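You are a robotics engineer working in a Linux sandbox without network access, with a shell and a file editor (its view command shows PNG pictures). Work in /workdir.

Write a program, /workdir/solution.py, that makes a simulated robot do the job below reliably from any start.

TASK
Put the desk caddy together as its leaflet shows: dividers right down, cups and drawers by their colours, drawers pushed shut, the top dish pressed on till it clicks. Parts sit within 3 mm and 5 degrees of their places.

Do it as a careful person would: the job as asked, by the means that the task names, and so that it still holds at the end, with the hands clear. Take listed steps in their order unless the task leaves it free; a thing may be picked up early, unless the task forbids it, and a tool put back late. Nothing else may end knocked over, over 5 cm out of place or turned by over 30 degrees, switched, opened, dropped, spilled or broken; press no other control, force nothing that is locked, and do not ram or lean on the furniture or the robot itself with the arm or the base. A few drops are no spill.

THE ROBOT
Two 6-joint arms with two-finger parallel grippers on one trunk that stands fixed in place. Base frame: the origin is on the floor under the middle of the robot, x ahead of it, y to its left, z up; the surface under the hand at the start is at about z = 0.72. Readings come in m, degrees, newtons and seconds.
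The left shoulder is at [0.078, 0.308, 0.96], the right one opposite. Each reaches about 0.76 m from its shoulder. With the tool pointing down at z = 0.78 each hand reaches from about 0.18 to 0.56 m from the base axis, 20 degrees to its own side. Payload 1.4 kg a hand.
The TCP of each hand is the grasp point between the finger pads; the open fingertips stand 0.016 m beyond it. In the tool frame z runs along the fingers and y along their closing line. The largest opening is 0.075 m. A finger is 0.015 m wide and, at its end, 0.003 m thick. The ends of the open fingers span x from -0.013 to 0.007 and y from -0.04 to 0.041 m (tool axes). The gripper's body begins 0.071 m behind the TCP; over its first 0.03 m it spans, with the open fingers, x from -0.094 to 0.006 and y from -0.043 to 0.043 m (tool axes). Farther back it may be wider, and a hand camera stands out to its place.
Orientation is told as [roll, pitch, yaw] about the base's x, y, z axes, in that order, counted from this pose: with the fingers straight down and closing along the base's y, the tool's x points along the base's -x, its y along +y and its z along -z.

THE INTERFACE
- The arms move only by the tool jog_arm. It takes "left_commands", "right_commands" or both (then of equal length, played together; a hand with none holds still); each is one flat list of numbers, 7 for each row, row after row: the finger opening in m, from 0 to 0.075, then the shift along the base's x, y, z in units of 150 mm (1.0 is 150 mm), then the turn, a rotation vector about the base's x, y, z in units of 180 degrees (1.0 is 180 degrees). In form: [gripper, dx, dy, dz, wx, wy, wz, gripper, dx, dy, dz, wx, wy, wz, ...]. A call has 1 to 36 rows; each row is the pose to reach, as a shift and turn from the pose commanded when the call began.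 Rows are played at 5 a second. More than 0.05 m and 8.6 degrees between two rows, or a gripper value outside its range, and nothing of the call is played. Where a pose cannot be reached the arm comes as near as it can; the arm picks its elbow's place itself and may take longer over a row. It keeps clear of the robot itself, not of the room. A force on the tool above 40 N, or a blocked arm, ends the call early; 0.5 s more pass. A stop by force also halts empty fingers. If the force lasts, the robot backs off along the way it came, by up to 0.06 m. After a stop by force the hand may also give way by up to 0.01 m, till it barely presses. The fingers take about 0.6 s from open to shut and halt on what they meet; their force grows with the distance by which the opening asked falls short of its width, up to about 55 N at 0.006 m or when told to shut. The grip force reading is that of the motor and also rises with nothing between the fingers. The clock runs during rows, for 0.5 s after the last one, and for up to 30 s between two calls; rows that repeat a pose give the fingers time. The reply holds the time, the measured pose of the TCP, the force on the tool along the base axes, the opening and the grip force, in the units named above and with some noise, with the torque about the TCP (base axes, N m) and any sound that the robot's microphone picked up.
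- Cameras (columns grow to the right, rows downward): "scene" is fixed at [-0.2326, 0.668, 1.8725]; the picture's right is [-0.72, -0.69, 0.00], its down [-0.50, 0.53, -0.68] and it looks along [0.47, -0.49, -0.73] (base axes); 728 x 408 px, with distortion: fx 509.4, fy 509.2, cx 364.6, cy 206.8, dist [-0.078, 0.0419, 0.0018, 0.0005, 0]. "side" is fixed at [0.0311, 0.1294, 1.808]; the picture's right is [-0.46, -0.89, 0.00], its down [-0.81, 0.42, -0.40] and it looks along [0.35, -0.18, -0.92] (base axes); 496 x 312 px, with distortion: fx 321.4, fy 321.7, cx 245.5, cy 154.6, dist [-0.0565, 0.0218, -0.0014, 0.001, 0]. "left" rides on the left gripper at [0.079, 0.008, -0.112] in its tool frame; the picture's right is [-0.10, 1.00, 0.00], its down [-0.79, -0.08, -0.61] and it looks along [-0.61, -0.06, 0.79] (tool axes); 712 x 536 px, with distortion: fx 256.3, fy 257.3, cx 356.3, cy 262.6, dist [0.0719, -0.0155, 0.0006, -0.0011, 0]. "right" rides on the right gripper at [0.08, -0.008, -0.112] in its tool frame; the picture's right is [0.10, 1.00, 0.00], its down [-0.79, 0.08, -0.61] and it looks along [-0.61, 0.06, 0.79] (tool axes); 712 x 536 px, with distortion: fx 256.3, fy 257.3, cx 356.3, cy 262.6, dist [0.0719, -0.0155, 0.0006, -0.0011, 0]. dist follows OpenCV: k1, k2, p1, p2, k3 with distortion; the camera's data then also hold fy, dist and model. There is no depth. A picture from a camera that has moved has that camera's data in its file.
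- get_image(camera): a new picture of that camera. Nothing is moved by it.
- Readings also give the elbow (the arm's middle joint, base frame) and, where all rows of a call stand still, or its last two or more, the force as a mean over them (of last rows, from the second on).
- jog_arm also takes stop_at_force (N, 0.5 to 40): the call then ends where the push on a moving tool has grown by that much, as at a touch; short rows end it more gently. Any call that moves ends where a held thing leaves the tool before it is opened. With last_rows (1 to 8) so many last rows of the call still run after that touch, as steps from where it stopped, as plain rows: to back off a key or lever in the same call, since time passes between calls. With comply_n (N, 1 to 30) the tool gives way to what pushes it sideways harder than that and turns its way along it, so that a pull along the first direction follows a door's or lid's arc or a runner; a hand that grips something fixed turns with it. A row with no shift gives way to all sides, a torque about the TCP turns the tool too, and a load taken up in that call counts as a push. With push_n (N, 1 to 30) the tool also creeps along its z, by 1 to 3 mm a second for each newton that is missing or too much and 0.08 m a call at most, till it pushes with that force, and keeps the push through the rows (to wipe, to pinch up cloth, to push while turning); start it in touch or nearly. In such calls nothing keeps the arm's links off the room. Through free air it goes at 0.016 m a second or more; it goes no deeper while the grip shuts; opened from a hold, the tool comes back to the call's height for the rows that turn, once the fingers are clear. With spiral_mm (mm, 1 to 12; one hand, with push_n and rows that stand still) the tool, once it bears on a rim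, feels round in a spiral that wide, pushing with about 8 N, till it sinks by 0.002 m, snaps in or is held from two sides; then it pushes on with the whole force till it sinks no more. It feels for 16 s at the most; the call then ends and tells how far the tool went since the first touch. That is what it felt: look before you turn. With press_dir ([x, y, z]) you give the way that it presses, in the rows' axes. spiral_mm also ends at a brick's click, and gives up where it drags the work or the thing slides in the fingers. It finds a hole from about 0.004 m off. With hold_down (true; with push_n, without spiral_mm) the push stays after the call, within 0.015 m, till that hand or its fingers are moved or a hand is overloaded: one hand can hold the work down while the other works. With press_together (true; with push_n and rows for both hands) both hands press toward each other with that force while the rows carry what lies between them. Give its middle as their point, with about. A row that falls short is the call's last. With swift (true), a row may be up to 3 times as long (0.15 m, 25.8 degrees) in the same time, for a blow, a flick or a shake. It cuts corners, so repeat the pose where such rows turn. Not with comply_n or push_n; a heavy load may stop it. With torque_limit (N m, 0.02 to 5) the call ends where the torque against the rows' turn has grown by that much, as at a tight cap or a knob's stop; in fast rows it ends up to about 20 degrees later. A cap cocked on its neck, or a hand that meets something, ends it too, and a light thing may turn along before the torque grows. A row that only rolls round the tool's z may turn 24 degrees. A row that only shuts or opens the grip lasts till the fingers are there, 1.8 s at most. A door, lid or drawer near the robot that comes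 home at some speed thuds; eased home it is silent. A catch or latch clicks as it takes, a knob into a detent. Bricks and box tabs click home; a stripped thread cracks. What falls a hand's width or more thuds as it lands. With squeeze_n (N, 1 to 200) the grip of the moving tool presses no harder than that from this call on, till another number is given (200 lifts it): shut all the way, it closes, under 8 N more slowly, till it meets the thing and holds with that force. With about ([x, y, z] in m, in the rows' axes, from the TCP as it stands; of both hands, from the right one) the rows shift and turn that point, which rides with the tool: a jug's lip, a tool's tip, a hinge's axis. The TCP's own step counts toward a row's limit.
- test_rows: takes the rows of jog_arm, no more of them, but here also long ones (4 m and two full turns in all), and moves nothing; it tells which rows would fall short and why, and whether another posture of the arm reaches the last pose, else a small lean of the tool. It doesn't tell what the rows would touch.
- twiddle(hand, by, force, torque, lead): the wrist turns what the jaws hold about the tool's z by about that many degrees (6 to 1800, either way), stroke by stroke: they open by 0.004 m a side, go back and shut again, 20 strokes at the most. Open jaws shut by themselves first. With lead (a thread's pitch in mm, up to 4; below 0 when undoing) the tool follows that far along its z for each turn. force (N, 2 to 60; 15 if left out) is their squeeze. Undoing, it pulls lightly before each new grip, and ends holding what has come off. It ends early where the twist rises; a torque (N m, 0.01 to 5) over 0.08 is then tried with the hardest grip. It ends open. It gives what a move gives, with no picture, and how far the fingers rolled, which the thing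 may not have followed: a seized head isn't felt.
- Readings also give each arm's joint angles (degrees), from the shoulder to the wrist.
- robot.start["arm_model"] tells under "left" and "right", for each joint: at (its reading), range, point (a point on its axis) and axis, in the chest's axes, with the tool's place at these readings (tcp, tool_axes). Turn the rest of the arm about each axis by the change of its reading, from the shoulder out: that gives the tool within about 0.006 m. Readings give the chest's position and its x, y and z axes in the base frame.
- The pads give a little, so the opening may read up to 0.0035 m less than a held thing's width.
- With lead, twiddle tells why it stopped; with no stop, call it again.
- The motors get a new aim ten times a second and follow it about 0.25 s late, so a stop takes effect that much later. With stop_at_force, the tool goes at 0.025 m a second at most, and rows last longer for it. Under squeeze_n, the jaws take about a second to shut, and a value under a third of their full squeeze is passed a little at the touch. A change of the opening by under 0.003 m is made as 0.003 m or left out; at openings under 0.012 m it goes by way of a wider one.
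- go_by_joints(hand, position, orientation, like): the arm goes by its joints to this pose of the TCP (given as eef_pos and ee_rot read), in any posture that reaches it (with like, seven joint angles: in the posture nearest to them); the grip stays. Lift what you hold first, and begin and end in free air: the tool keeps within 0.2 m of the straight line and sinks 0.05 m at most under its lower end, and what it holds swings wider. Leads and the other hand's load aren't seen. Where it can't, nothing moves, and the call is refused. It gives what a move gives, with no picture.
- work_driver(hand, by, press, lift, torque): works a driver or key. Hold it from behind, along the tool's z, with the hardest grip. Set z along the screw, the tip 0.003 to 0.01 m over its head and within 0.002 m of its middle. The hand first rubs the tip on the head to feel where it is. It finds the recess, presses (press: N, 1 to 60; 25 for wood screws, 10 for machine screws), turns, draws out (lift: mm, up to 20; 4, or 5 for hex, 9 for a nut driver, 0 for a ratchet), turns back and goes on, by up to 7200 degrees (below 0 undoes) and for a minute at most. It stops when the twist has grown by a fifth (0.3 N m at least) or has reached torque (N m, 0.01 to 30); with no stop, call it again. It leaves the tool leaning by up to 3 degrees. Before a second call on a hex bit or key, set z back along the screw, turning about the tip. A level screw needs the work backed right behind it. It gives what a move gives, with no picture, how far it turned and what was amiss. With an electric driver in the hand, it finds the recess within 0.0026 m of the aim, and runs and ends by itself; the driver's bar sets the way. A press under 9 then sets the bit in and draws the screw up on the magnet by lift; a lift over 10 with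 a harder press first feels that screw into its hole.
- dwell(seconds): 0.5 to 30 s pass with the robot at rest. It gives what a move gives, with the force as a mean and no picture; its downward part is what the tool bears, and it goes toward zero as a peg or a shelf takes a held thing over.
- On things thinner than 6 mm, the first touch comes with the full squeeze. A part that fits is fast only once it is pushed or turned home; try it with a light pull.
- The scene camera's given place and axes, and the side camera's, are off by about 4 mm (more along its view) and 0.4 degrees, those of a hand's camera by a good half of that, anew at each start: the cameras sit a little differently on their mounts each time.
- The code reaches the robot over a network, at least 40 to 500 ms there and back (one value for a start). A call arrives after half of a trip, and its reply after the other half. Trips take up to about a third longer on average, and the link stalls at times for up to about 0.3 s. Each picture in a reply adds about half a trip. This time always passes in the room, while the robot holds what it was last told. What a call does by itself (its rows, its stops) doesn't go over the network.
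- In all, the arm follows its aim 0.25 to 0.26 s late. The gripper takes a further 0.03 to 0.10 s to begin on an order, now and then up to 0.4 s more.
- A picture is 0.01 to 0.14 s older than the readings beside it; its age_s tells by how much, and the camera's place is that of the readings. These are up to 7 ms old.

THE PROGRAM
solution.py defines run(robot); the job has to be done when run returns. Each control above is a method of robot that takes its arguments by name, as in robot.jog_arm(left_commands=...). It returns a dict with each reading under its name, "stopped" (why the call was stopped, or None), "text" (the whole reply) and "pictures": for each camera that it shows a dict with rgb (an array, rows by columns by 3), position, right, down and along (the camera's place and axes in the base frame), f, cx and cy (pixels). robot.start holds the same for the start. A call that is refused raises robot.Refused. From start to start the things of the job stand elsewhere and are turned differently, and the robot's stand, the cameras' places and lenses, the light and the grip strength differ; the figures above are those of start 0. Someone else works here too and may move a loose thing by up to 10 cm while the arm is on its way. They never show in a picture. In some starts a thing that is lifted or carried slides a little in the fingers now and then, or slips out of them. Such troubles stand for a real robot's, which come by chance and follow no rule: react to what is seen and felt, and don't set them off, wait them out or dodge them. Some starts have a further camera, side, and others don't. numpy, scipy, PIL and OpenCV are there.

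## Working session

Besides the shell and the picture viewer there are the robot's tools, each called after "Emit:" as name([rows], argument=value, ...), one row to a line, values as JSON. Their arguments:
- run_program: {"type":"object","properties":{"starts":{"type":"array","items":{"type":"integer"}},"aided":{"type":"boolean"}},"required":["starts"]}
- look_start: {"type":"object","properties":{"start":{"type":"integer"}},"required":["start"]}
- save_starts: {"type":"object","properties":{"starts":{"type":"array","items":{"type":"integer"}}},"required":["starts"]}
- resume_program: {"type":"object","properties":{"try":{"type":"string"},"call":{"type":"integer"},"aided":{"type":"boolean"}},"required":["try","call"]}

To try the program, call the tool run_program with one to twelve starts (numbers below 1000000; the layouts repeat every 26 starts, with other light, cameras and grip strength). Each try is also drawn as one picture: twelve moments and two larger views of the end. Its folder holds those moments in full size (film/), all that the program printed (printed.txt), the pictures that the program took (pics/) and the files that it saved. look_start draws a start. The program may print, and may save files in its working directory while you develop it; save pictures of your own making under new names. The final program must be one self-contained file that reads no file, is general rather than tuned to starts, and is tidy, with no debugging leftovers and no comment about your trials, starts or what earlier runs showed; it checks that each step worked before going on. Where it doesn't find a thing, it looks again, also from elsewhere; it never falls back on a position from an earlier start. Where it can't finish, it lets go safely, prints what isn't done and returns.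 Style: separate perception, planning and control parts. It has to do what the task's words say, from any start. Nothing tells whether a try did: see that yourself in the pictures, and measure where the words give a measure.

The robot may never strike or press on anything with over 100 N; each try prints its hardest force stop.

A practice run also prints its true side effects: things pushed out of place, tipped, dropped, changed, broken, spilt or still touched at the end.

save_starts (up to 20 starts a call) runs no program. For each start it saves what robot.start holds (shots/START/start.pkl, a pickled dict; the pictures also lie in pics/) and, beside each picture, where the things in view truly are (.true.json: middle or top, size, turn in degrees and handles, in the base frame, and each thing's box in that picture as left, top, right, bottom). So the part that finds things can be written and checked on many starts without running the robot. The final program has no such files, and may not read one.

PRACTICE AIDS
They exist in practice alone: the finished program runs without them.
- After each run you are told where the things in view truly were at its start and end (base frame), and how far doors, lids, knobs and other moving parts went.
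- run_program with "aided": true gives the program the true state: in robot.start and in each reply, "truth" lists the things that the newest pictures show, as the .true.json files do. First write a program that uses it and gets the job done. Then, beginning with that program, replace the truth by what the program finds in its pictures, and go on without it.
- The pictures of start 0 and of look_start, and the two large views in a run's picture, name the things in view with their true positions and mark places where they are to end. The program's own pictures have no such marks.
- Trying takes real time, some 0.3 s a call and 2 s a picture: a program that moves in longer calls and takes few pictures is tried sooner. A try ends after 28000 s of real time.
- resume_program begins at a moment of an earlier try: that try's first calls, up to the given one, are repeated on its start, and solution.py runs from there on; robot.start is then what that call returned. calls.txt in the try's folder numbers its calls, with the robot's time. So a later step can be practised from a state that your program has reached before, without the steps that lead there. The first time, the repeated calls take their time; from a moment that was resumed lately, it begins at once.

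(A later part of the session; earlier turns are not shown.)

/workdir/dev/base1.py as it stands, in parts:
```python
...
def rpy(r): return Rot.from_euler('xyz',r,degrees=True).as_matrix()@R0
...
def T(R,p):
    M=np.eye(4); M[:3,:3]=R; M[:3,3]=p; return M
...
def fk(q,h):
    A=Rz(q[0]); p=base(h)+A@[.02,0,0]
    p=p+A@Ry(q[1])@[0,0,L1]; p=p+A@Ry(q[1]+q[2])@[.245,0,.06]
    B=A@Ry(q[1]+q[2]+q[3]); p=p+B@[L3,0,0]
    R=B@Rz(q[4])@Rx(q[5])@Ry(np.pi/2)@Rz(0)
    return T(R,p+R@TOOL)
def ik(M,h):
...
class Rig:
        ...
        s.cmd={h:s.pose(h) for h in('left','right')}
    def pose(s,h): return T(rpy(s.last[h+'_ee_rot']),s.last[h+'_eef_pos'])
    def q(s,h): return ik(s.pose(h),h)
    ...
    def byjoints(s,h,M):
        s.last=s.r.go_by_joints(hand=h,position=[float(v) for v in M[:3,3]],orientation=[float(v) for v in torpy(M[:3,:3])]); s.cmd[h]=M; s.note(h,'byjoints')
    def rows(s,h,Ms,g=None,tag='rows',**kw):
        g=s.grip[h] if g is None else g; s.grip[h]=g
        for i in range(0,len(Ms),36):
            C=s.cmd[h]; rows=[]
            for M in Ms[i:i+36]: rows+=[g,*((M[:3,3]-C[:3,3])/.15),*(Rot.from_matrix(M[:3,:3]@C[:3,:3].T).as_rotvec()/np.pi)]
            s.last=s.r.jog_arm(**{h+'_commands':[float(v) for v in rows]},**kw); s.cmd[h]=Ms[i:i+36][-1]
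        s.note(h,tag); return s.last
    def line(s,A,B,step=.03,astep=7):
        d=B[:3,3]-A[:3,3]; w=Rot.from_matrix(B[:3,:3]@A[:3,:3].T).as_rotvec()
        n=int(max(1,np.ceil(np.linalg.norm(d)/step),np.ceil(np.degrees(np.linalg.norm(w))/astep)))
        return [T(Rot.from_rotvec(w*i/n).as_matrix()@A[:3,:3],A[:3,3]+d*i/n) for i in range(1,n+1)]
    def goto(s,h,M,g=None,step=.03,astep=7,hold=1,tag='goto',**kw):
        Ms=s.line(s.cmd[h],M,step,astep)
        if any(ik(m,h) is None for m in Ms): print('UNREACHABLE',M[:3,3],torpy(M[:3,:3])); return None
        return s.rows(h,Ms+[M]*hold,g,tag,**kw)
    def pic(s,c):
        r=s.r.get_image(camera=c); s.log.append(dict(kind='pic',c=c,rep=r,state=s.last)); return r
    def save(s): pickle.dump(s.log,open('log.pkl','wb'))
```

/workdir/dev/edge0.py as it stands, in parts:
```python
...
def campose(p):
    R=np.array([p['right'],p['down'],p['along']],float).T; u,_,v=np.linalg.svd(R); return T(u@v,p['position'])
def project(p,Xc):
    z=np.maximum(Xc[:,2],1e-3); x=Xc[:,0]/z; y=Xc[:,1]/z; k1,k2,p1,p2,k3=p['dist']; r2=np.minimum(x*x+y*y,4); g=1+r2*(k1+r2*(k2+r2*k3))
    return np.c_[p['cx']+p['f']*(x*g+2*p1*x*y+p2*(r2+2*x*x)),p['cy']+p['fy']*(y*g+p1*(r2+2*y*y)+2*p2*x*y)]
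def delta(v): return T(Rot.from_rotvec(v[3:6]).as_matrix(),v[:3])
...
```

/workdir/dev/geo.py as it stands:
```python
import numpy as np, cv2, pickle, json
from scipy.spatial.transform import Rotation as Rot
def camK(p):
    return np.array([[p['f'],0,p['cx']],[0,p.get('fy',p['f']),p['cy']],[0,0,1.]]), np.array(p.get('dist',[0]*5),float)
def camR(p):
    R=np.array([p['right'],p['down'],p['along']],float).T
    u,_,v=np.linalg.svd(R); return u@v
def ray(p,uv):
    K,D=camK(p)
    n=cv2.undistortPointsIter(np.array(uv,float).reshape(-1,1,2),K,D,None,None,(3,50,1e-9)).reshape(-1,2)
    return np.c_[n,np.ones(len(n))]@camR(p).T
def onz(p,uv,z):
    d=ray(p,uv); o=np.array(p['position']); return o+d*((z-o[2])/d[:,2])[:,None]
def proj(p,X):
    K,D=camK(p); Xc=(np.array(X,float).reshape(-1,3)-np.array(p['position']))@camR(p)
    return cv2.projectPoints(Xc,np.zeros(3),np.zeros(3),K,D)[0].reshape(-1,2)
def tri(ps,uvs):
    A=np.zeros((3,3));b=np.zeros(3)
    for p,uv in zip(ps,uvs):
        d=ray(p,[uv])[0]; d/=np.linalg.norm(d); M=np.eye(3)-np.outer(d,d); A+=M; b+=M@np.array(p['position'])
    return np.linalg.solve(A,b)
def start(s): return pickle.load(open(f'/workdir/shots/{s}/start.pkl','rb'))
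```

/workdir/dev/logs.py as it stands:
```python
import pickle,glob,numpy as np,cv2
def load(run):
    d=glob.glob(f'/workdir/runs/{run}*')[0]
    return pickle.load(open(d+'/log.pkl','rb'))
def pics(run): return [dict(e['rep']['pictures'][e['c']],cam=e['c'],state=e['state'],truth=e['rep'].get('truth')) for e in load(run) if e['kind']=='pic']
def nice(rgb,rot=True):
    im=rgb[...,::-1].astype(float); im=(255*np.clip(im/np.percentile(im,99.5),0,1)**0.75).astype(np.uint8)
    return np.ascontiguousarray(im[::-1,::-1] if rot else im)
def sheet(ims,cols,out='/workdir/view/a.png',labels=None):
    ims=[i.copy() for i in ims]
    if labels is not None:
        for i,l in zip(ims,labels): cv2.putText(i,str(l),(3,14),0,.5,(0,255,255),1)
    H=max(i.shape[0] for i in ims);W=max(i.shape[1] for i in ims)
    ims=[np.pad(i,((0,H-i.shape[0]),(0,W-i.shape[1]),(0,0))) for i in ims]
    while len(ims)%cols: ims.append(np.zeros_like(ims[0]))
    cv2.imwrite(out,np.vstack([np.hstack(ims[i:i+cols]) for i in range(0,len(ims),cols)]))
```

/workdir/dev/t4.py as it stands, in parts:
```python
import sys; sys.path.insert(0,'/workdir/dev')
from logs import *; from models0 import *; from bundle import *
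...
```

View /workdir/view/a.png

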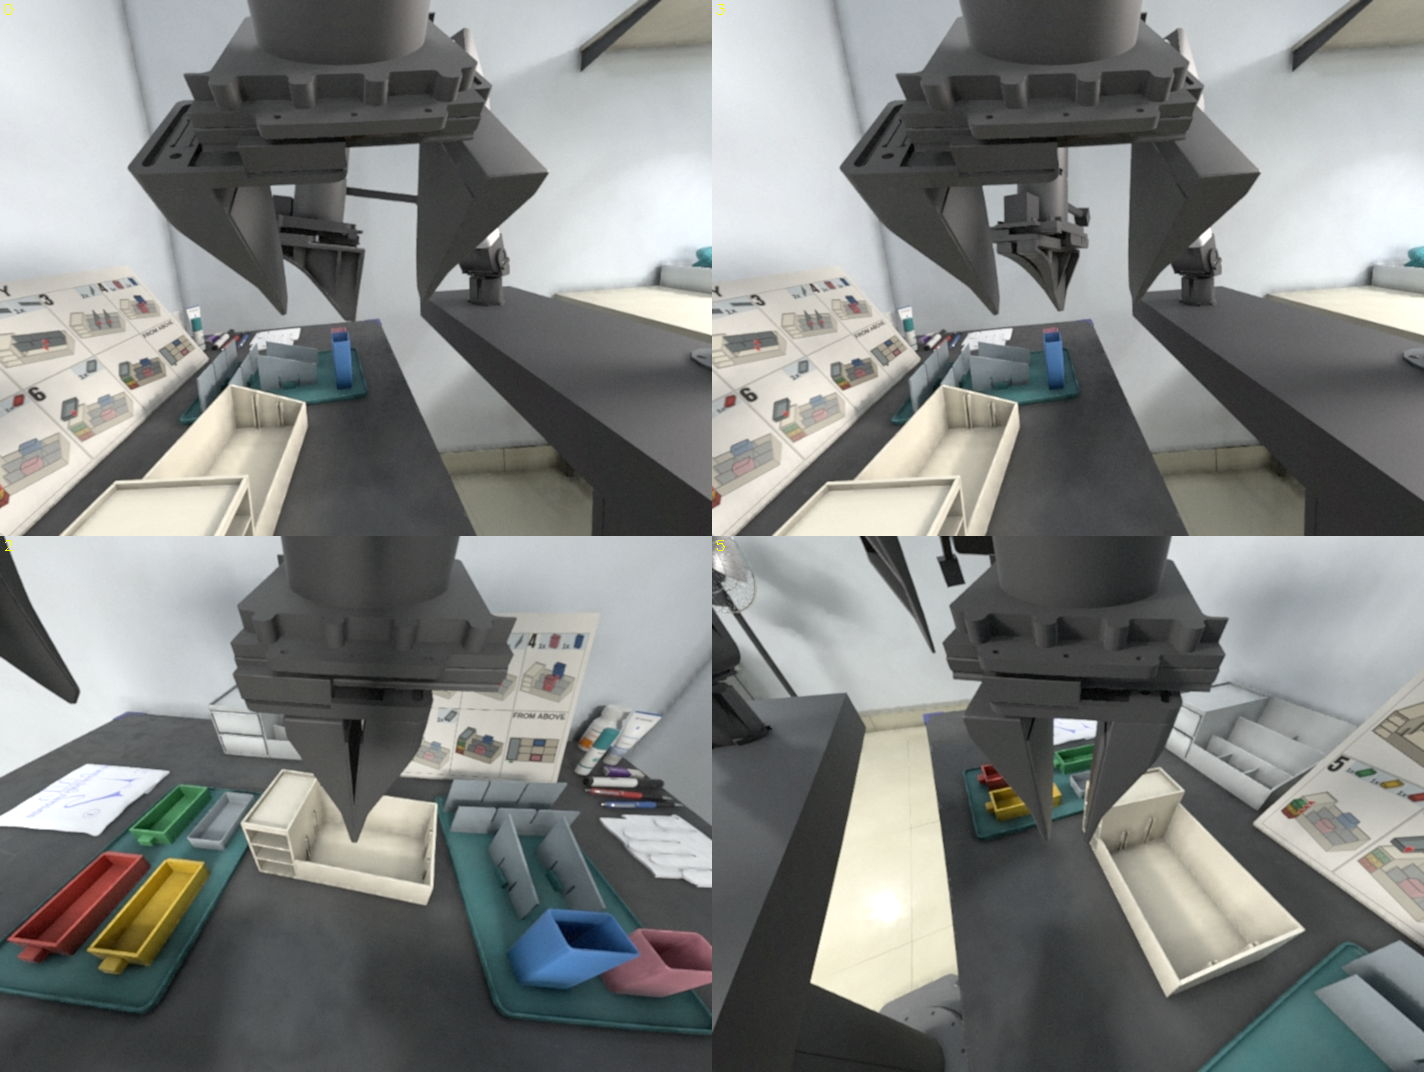

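```bash
cd /workdir; cat > dev/t6.py <<'E'
import sys; sys.path.insert(0,'/workdir/dev')
from logs import *; from edge0 import *
from base1 import fk,ik,rpy
P=pics('006')
OFF={'right':np.radians([-1.51,1.24,-1.69,2.48,2.02,3.84]),'left':np.radians([0,1.27,-1.48,1.54,.14,2.85])}
MNT={'right':np.r_[1.19,-2.07,-1.3,0,0,0]*1e-3,'left':np.r_[-.43,1.44,1.42,0,0,0]*1e-3}
def tool(p,h): s=p['state']; return T(rpy(s[h+'_ee_rot']),s[h+'_eef_pos'])
def cam(p):
    h=p['cam']; M=tool(p,h); return fk(ik(M,h)+OFF[h],h)@np.linalg.inv(M)@campose(p)@delta(MNT[h])
def plane(p,h,axis,val,r0,r1,s):
    M=fk(ik(tool(p,h),h)+OFF[h],h); a=[i for i in range(2) if i!=axis][0]
    u,v=np.meshgrid(np.arange(*r0,1/s),np.arange(*r1,1/s)); X=np.zeros((u.size,3)); X[:,a]=u.ravel(); X[:,2]=v.ravel(); X[:,axis]=val
    uv=project(p,xf(np.linalg.inv(cam(p))@M,X/1000)).reshape(*u.shape,2).astype(np.float32)
    im=cv2.remap(nice(p['rgb'],False),uv[...,0],uv[...,1],cv2.INTER_CUBIC)
    for x in range(int(r0[0]),int(r0[1]),20): cv2.line(im,(int((x-r0[0])*s),0),(int((x-r0[0])*s),2000),(0,160,255),1); cv2.putText(im,str(x),(int((x-r0[0])*s),12),0,.4,(0,255,255))
    for x in range(int(r1[0]),int(r1[1]),20): cv2.line(im,(0,int((x-r1[0])*s)),(2000,int((x-r1[0])*s)),(0,160,255),1); cv2.putText(im,str(x),(0,int((x-r1[0])*s)),0,.4,(0,255,255))
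    return im
sheet([plane(P[1],'right',1,0,(-120,100),(-140,30),3.5),plane(P[7],'right',0,4,(-80,80),(-100,30),4.5)],2)
E
python3 dev/t6.py
```

```text
(no output)
```

View /workdir/view/a.png

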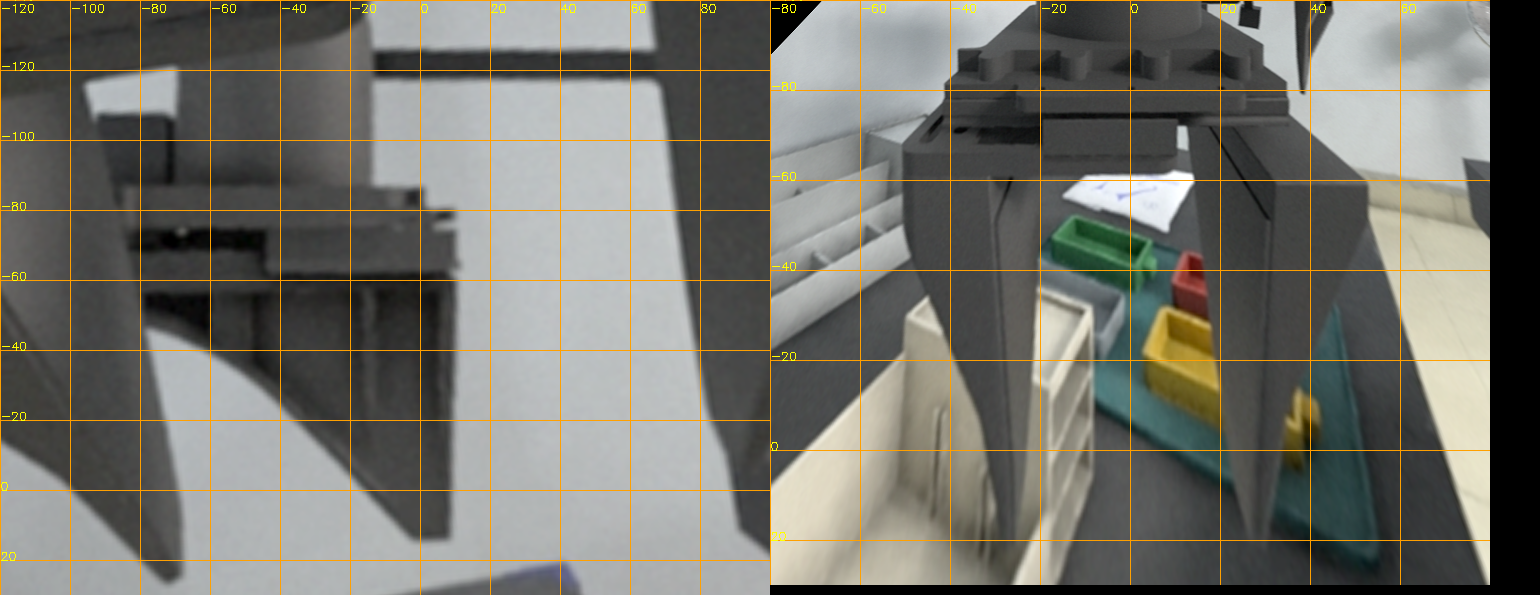

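```bash
cd /workdir; cat dev/base1.py > solution.py; cat >> solution.py <<'E'
OFF={'right':np.radians([-1.51,1.24,-1.69,2.48,2.02,3.84]),'left':np.radians([0,1.27,-1.48,1.54,.14,2.85])}
def P(h,x,y,z,tilt,yaw,roll=0): return fk(ik(T(rpy([roll,-tilt,yaw]),[x,y,z]),h)-OFF[h],h)
def true(g,h): return fk(g.q(h)+OFF[h],h)
def run(robot):
    g=Rig(robot); h='right'; l='left'
    g.byjoints('left',P('left',.30,.35,1.0,5,0)); g.byjoints(h,P(h,.45,-.30,.92,20,0))
    g.goto(h,P(h,.645,-.292,.86,35,3),g=.075); g.pic(h)
    g.goto(h,P(h,.645,-.292,.787,35,3)); g.pic(h); print(true(g,h)[:3,3])
    for x in(.62,.60,.57,.545):
        g.goto(h,P(h,x,-.292-(.645-x)*.052,.787,35,3),step=.006); r=g.pic(h); print(true(g,h)[:3,3],np.degrees(g.q(h)-ik(g.cmd[h],h)).round(2),[(t['name'],t['centre'],t['yaw'],t['tilt']) for t in r['truth'] if 'tall' in t['name'] or 'dividers tray' in t['name']])
    g.goto(h,P(h,.57,-.297,.88,35,3)); g.pic(h)
    g.goto(l,P(l,.522,.047,.88,30,-6),g=.075); g.pic(l)
    g.goto(l,P(l,.522,.047,.812,30,-6)); g.pic(l)
    g.goto(l,g.cmd[l],g=0.0,hold=5); g.pic(l); print(true(g,l)[:3,3])
    g.goto(l,P(l,.44,.05,.812,30,0),step=.006); r=g.pic(l); print(true(g,l)[:3,3],np.degrees(g.q(l)-ik(g.cmd[l],l)).round(2),[(t['name'],t['centre'],t['yaw'],t['tilt']) for t in r['truth'] if 'body' in t['name']])
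    g.goto(l,g.cmd[l],g=0.075,hold=4)
    g.goto(l,P(l,.42,.05,.90,30,0)); g.pic(l)
    g.save()
E
python3 - <<'E'
import sys; sys.path.insert(0,'/workdir/dev')
from geo import *; from logs import *
ims=[];lab=[]
for s in range(26):
    for c in('right','left'):
        im=start(s)['pictures'][c]['rgb']
        ims.append(np.ascontiguousarray(im[::-1,::-1,::-1])[270:430,256:456] ); lab.append(f'{s}{c[0]}')
sheet(ims,8,labels=lab)
E
```

```text
(no output)
```

Emit:
run_program(starts=[5], aided=true)

```text
start 5: the program ran to its end; ended at 31 s after 27 calls; force stops 0; side effects: none; picture: runs/007_start5/film.png
truly, at the start (base frame, m): caddy body middle [0.513, -0.043, 0.77], turned -96.0 degrees; low long divider middle [0.584, -0.296, 0.751], turned -87.0 degrees; tall long divider middle [0.634, -0.293, 0.759], turned -87.0 degrees; sloped cross divider middle [0.49, -0.267, 0.762], turned -87.0 degrees; sloped cross divider middle [0.494, -0.336, 0.762], turned -87.0 degrees; blue pen cup middle [0.38, -0.263, 0.773], turned -87.0 degrees; pink clip cup middle [0.385, -0.353, 0.761], turned -87.0 degrees; red caddy drawer middle [0.394, 0.261, 0.737], turned -92.0 degrees; yellow caddy drawer middle [0.392, 0.175, 0.737], turned -92.0 degrees; green caddy drawer middle [0.549, 0.256, 0.737], turned -92.0 degrees; caddy top dish middle [0.55, 0.17, 0.735], turned -92.0 degrees; caddy drawers tray middle [0.469, 0.215, 0.725], turned -92.0 degrees; caddy dividers tray middle [0.504, -0.301, 0.729], turned -87.0 degrees
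truly, at the end (base frame, m): caddy body middle [0.456, -0.039, 0.77], turned -89.0 degrees; low long divider middle [0.528, -0.298, 0.751], turned -88.0 degrees; tall long divider middle [0.58, -0.296, 0.759], turned -88.0 degrees; sloped cross divider middle [0.436, -0.266, 0.762], turned -88.0 degrees; sloped cross divider middle [0.439, -0.336, 0.762], turned -88.0 degrees; blue pen cup middle [0.326, -0.26, 0.773], turned -88.0 degrees; pink clip cup middle [0.329, -0.35, 0.761], turned -87.0 degrees; red caddy drawer middle [0.394, 0.261, 0.737], turned -92.0 degrees; yellow caddy drawer middle [0.392, 0.175, 0.737], turned -92.0 degrees; green caddy drawer middle [0.549, 0.256, 0.737], turned -92.0 degrees; caddy top dish middle [0.55, 0.17, 0.735], turned -92.0 degrees; caddy dividers tray middle [0.448, -0.301, 0.729], turned -88.0 degrees; caddy drawers tray middle [0.469, 0.215, 0.725], turned -92.0 degrees; desk caddy leaflet middle [0.831, -0.231, 0.853], turned -90.0 degrees; loose stack of plastic gloves middle [0.584, -0.548, 0.723], its own corners [[0.527, -0.481, 0.722], [0.524, -0.614, 0.723], [0.664, -0.604, 0.723], [0.644, -0.473, 0.722]], 100% lying open; pen middle [0.688, -0.565, 0.725], turned -84.0 degrees
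-0.2852  0.8665] -> [0.6486, -0.2889, 0.8721] [-5.0, -37.3, 8.5] [-3.1, -0.4, -0.1] 0.0751 0.1 None t 4.8 []
goto right [ 0.6492 -0.2852  0.7939] -> [0.6513, -0.2878, 0.8024] [-5.0, -37.2, 8.6] [-0.2, -0.1, 0.7] 0.0751 0.2 None t 6.4 []
[ 0.6472 -0.2946  0.7955]
goto right [ 0.6235 -0.2872  0.7936] -> [0.6372, -0.2874, 0.7987] [-5.5, -39.6, 9.5] [4.1, -0.6, 0.4] 0.0751 0.0 None t 8.4 []
[ 0.6338 -0.2938  0.7916] [-0.05  0.68 -1.11 -2.49 -0.08  0.09] [('tall long divider', [0.629, -0.293, 0.76], -87.0, 9), ('caddy dividers tray', [0.504, -0.301, 0.729], -87.0, 0)]
goto right [ 0.6031 -0.2888  0.7934] -> [0.6199, -0.2882, 0.8026] [-5.7, -40.5, 9.9] [5.4, 0.7, 0.9] 0.0751 0.1 None t 10.1 []
[ 0.617  -0.2942  0.7956] [ 0.    0.34 -0.99 -3.17  0.05 -0.09] [('tall long divider', [0.616, -0.294, 0.762], -87.0, 12), ('caddy dividers tray', [0.492, -0.301, 0.729], -87.0, 0)]
goto right [ 0.5726 -0.2912  0.7931] -> [0.5918, -0.2897, 0.8041] [-5.8, -41.0, 10.0] [3.6, 0.2, 2.0] 0.0751 0.2 None t 12.3 []
[ 0.5895 -0.2949  0.7974] [ 0.1   0.29 -1.11 -3.52  0.02 -0.03] [('tall long divider', [0.591, -0.295, 0.763], -88.0, 16), ('caddy dividers tray', [0.469, -0.301, 0.729], -88.0, 0)]
goto right [ 0.5472 -0.2932  0.7929] -> [0.5664, -0.2906, 0.804] [-5.8, -41.0, 9.9] [3.6, 1.2, 1.8] 0.0751 0.0 None t 14.3 []
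[ 0.5645 -0.2952  0.7975] [ 0.27  0.22 -1.03 -3.53 -0.14  0.18] [('tall long divider', [0.568, -0.295, 0.764], -88.0, 19), ('caddy dividers tray', [0.448, -0.301, 0.729], -88.0, 0)]
goto right [ 0.5726 -0.2923  0.8851] -> [0.5697, -0.2922, 0.8758] [-4.9, -35.9, 9.3] [0.2, 0.5, -1.0] 0.0751 0.2 None t 16.1 []
goto left [0.5224 0.044  0.8849] -> [0.5207, 0.0468, 0.8882] [-2.9, -30.7, -2.3] [-2.4, 1.3, 0.2] 0.0751 0.1 None t 19.8 []
goto left [0.5225 0.0439 0.8173] -> [0.5239, 0.0436, 0.8244] [-3.3, -31.3, -2.1] [-1.6, 1.7, 0.5] 0.0751 0.0 None t 21.4 []
goto left [0.5225 0.0439 0.8173] -> [0.5241, 0.043, 0.8248] [-3.5, -31.5, -2.1] [-1.5, 1.2, 0.5] 0.0598 49.9 None t 23.5 []
[0.5236 0.046  0.8195]
goto left [0.4399 0.0474 0.8161] -> [0.4543, 0.0451, 0.8261] [-4.1, -33.3, 5.0] [2.4, 0.3, 2.9] 0.0598 50.2 None t 27.3 []
[0.4544 0.0476 0.8217] [ 0.59 -0.15 -1.33 -1.21  0.59  0.43] [('caddy body', [0.456, -0.039, 0.772], -89.0, 2)]
goto left [0.4399 0.0474 0.8161] -> [0.4496, 0.047, 0.8236] [-3.4, -32.4, 4.5] [1.0, -0.6, 0.7] 0.0748 0.0 None t 29.3 []
goto left [0.4197 0.0476 0.903 ] -> [0.4191, 0.0496, 0.8959] [-2.1, -30.1, 3.3] [0.6, 0.1, -1.3] 0.0748 0.1 None t 30.7 []
```

View /workdir/view/a.png

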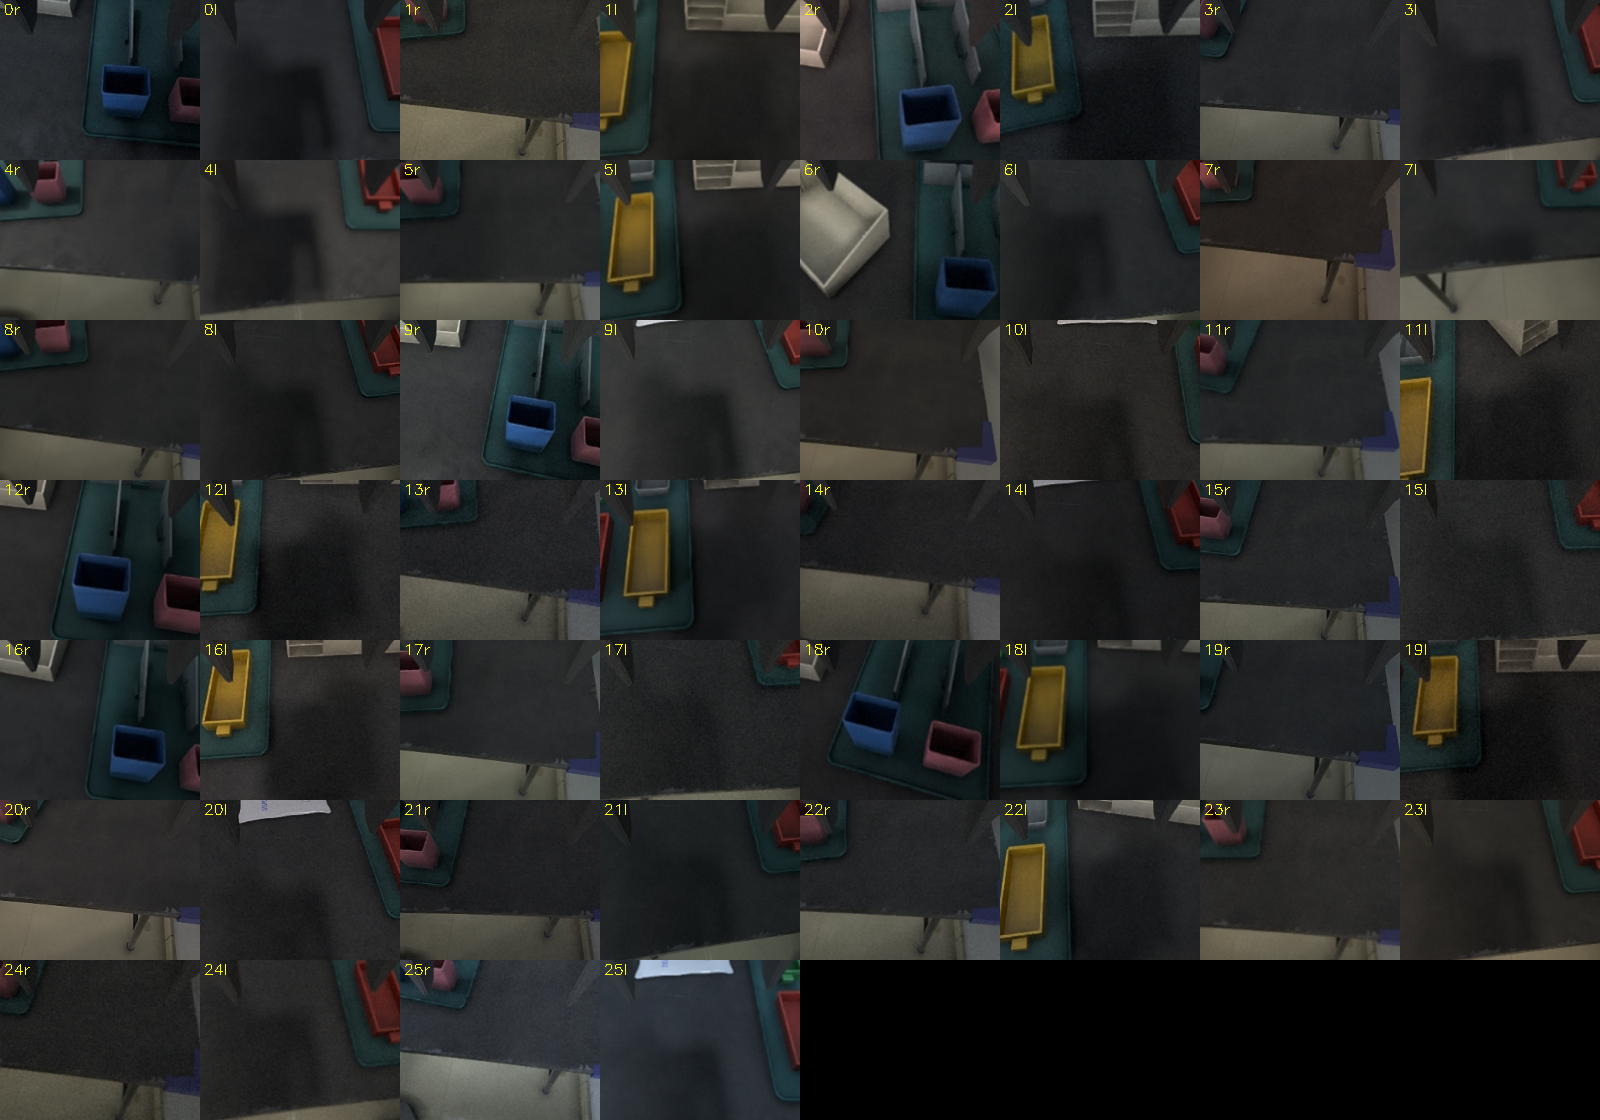

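```bash
cd /workdir; cat dev/base1.py > solution.py; cat >> solution.py <<'E'
def P(x,y,z,tilt,yaw,roll=0): return T(rpy([roll,-tilt,yaw]),[x,y,z])
def jq(g,h):
    a=np.array(g.last[h+'_joint angles']); return np.radians([a[0],a[1],a[3]-90,a[4],90-a[5],a[6]])
def run(robot):
    g=Rig(robot); h='right'; rng=np.random.default_rng(0)
    g.byjoints('left',P(.30,.35,1.0,5,0)); g.byjoints(h,P(.45,-.09,.88,20,70))
    q0=ik(g.cmd[h],h); EK=np.radians([.17,.6,.35,.3,.3,.15]); out=[]
    def go(qs): g.rows(h,[fk(q,h) for q in qs],tag='quiet')
    for mode in 'ABCDEFG':
        E=[]
        for k in range(14):
            q=g.q(h); qs=q0+np.radians(rng.uniform(-.7,.7,6)); s=np.sign(qs-q)
            if mode=='A': go([qs+s*EK]*2)
            if mode=='B': go([qs-s*EK-s*np.radians(.8)]*2+[qs+s*EK-s*np.radians(.8)*(1-i/3) for i in(1,2,3)]+[qs+s*EK])
            if mode=='C': go([qs+s*EK*4*(1-i/10)*(-1)**i for i in range(11)])
            if mode=='D': go([qs+s*EK*2.6*(1-i/16)*(-1)**(i//2) for i in range(17)])
            if mode=='E':
                m=np.array([0,0,0,1,1,1]); qs=np.where(m,qs,q); go([qs+m*s*EK*4*(1-i/10)*(-1)**i for i in range(11)])
            if mode=='F': go([qs+s*EK*7*(1-i/20)*(-1)**i for i in range(21)])
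            if mode=='G':
                qs=q0+np.radians(rng.uniform(1.5,3,6))*(-1)**k; s=np.sign(qs-q); go([q+(qs-q)*i/4+s*EK for i in(1,2,3,4,4)])
            E.append((g.q(h)-qs,s,qs-q,jq(g,h)-qs))
        E=np.array(E); d=np.degrees(E[:,0]); out.append(E)
        print(mode,'mean',d.mean(0).round(2),'along',(d*E[:,1]).mean(0).round(2),'sd',(d-d.mean(0)-(d*E[:,1]).mean(0)*E[:,1]).std(0).round(2))
    pickle.dump(out,open('fine.pkl','wb'))
    for x,z,tilt in((.30,.80,25),(.27,.80,30),(.27,.74,30),(.25,.80,30),(.27,.82,40),(.27,.74,45),(.23,.80,25)):
        g.byjoints(h,P(.35,-.35,.95,10,0)) if x==.30 else None
        C=g.cmd['left']; rows=[]
        for M in (P(.36,.05,.90,tilt,0),P(x,.05,z,tilt,0)): rows+=[.075,*((M[:3,3]-C[:3,3])/.15),*(Rot.from_matrix(M[:3,:3]@C[:3,:3].T).as_rotvec()/np.pi)]
        print(x,z,tilt,robot.test_rows(left_commands=[float(v) for v in rows])['text'][:250])
E
```

```text
(no output)
```

Emit:
run_program(starts=[2,7])

```text
start 2: the program crashed; ended at 44 s after 32 calls; force stops 0; side effects: none; picture: runs/008_start2/film.png
truly, at the start (base frame, m): caddy body middle [0.502, -0.039, 0.77], turned -95.0 degrees; low long divider middle [0.557, -0.303, 0.751], turned -79.0 degrees; tall long divider middle [0.606, -0.294, 0.759], turned -79.0 degrees; sloped cross divider middle [0.46, -0.286, 0.762], turned -79.0 degrees; sloped cross divider middle [0.473, -0.355, 0.762], turned -79.0 degrees; blue pen cup middle [0.35, -0.297, 0.773], turned -79.0 degrees; pink clip cup middle [0.367, -0.385, 0.761], turned -79.0 degrees; red caddy drawer middle [0.414, 0.263, 0.737], turned -85.0 degrees; yellow caddy drawer middle [0.421, 0.177, 0.737], turned -85.0 degrees; green caddy drawer middle [0.568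, 0.276, 0.737], turned -85.0 degrees; caddy top dish middle [0.578, 0.19, 0.735], turned -85.0 degrees; caddy dividers tray middle [0.478, -0.318, 0.729], turned -79.0 degrees; caddy drawers tray middle [0.493, 0.226, 0.725], turned -85.0 degrees; loose stack of plastic gloves middle [0.584, -0.548, 0.723], its own corners [[0.527, -0.481, 0.722], [0.524, -0.614, 0.723], [0.664, -0.604, 0.723], [0.644, -0.473, 0.722]], 100% lying open
truly, at the end (base frame, m): caddy body middle [0.502, -0.039, 0.77], turned -95.0 degrees; low long divider middle [0.557, -0.303, 0.751], turned -79.0 degrees; tall long divider middle [0.606, -0.294, 0.759], turned -79.0 degrees; sloped cross divider middle [0.46, -0.286, 0.762], turned -79.0 degrees; sloped cross divider middle [0.473, -0.355, 0.762], turned -79.0 degrees; blue pen cup middle [0.35, -0.297, 0.773], turned -79.0 degrees; pink clip cup middle [0.367, -0.385, 0.761], turned -79.0 degrees; red caddy drawer middle [0.414, 0.263, 0.737], turned -85.0 degrees; yellow caddy drawer middle [0.421, 0.177, 0.737], turned -85.0 degrees; green caddy drawer middle [0.568, 0.276, 0.737], turned -85.0 degrees; caddy top dish middle [0.578, 0.19, 0.735], turned -85.0 degrees; caddy dividers tray middle [0.478, -0.318, 0.729], turned -79.0 degrees; caddy drawers tray middle [0.493, 0.226, 0.725], turned -85.0 degrees; desk caddy leaflet middle [0.823, -0.243, 0.853], turned -90.0 degrees; packet of large gloves middle [0.611, 0.442, 0.723], its own corners [[0.498, 0.349, 0.721], [0.613, 0.355, 0.72], [0.613, 0.53, 0.72], [0.499, 0.534, 0.726]], 75% lying open
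byjoints left [0.3  0.35 1.  ] -> [0.3043, 0.3514, 0.9994] [0.4, -5.4, 0.2] [1.7, 0.6, 0.8] 0.075 0.1 None t 1.3 []
byjoints right [ 0.45 -0.09  0.88] -> [0.4481, -0.0908, 0.8813] [-0.1, -19.9, 69.8] [-2.5, -0.5, 0.0] 0.075 0.0 None t 2.4 []
A mean [ 0.01  0.13  0.04  0.02 -0.07  0.02] along [-0.01 -0.17  0.02  0.08  0.05  0.04] sd [0.07 0.17 0.33 0.2  0.13 0.13]
B mean [-0.04  0.17  0.06  0.05  0.   -0.1 ] along [ 0.01 -0.14  0.06  0.12  0.04 -0.09] sd [0.05 0.19 0.3  0.27 0.13 0.1 ]
Traceback (most recent call last):
  File "solution.py", line 76, in run
    if mode=='C': go([qs+s*EK*4*(1-i/10)*(-1)**i for i in range(11)])
                  ~~^^^^^^^^^^^^^^^^^^^^^^^^^^^^^^^^^^^^^^^^^^^^^^^^^
  File "solution.py", line 69, in go
    def go(qs): g.rows(h,[fk(q,h) for q in qs],tag='quiet')
                ~~~~~~^^^^^^^^^^^^^^^^^^^^^^^^^^^^^^^^^^^^^
  File "solution.py", line 49, in rows
    s.last=s.r.jog_arm(**{h+'_commands':[float(v) for v in rows]},**kw); s.cmd[h]=Ms[i:i+36][-1]
           ~~~~~~~~~~~^^^^^^^^^^^^^^^^^^^^^^^^^^^^^^^^^^^^^^^^^^^^^^^^^
Refused: row 2 steps farther than a row can; nothing moved

start 7: the program crashed; ended at 50 s after 33 calls; force stops 0; side effects: none; picture: runs/008_start7/film.png
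truly, at the start (base frame, m): caddy body middle [0.51, 0.021, 0.77], turned -93.0 degrees; low long divider middle [0.599, -0.241, 0.751], turned -81.0 degrees; tall long divider middle [0.648, -0.233, 0.759], turned -81.0 degrees; sloped cross divider middle [0.502, -0.221, 0.762], turned -81.0 degrees; sloped cross divider middle [0.513, -0.29, 0.762], turned -81.0 degrees; blue pen cup middle [0.392, -0.229, 0.773], turned -81.0 degrees; pink clip cup middle [0.406, -0.318, 0.761], turned -81.0 degrees; red caddy drawer middle [0.455, 0.323, 0.737], turned -95.0 degrees; yellow caddy drawer middle [0.448, 0.238, 0.737], turned -95.0 degrees; green caddy drawer middle [0.609, 0.31, 0.737], turned -95.0 degrees; caddy top dish middle [0.605, 0.224, 0.735], turned -95.0 degrees; caddy drawers tray middle [0.527, 0.274, 0.725], turned -95.0 degrees; caddy dividers tray middle [0.52, -0.254, 0.729], turned -81.0 degrees
truly, at the end (base frame, m): caddy body middle [0.51, 0.021, 0.77], turned -93.0 degrees; low long divider middle [0.599, -0.241, 0.751], turned -81.0 degrees; tall long divider middle [0.648, -0.233, 0.759], turned -81.0 degrees; sloped cross divider middle [0.502, -0.221, 0.762], turned -81.0 degrees; sloped cross divider middle [0.513, -0.29, 0.762], turned -81.0 degrees; blue pen cup middle [0.392, -0.229, 0.773], turned -81.0 degrees; pink clip cup middle [0.406, -0.318, 0.761], turned -81.0 degrees; red caddy drawer middle [0.455, 0.323, 0.737], turned -95.0 degrees; yellow caddy drawer middle [0.448, 0.238, 0.737], turned -95.0 degrees; green caddy drawer middle [0.609, 0.31, 0.737], turned -95.0 degrees; caddy top dish middle [0.605, 0.224, 0.735], turned -95.0 degrees; caddy dividers tray middle [0.52, -0.254, 0.729], turned -81.0 degrees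; caddy drawers tray middle [0.527, 0.274, 0.725], turned -95.0 degrees; desk caddy leaflet middle [0.851, -0.195, 0.853], turned -88.0 degrees
byjoints left [0.3  0.35 1.  ] -> [0.2999, 0.3505, 0.9968] [0.1, -4.4, -0.3] [1.2, 0.2, 0.0] 0.075 0.0 None t 1.1 []
byjoints right [ 0.45 -0.09  0.88] -> [0.4494, -0.0889, 0.8833] [-0.2, -20.4, 69.9] [-1.3, 0.0, 0.0] 0.075 0.0 None t 2.7 []
A mean [ 0.11 -0.    0.16 -0.01 -0.08  0.07] along [ 0.03 -0.25  0.05  0.09  0.09  0.02] sd [0.11 0.16 0.29 0.16 0.09 0.09]
B mean [ 0.01  0.19  0.03 -0.01 -0.02  0.02] along [ 0.   -0.1   0.08  0.08 -0.02 -0.04] sd [0.13 0.18 0.24 0.18 0.11 0.16]
Traceback (most recent call last):
  File "solution.py", line 76, in run
    if mode=='C': go([qs+s*EK*4*(1-i/10)*(-1)**i for i in range(11)])
                  ~~^^^^^^^^^^^^^^^^^^^^^^^^^^^^^^^^^^^^^^^^^^^^^^^^^
  File "solution.py", line 69, in go
    def go(qs): g.rows(h,[fk(q,h) for q in qs],tag='quiet')
                ~~~~~~^^^^^^^^^^^^^^^^^^^^^^^^^^^^^^^^^^^^^
  File "solution.py", line 49, in rows
    s.last=s.r.jog_arm(**{h+'_commands':[float(v) for v in rows]},**kw); s.cmd[h]=Ms[i:i+36][-1]
           ~~~~~~~~~~~^^^^^^^^^^^^^^^^^^^^^^^^^^^^^^^^^^^^^^^^^^^^^^^^^
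Refused: row 2 steps farther than a row can; nothing moved
```

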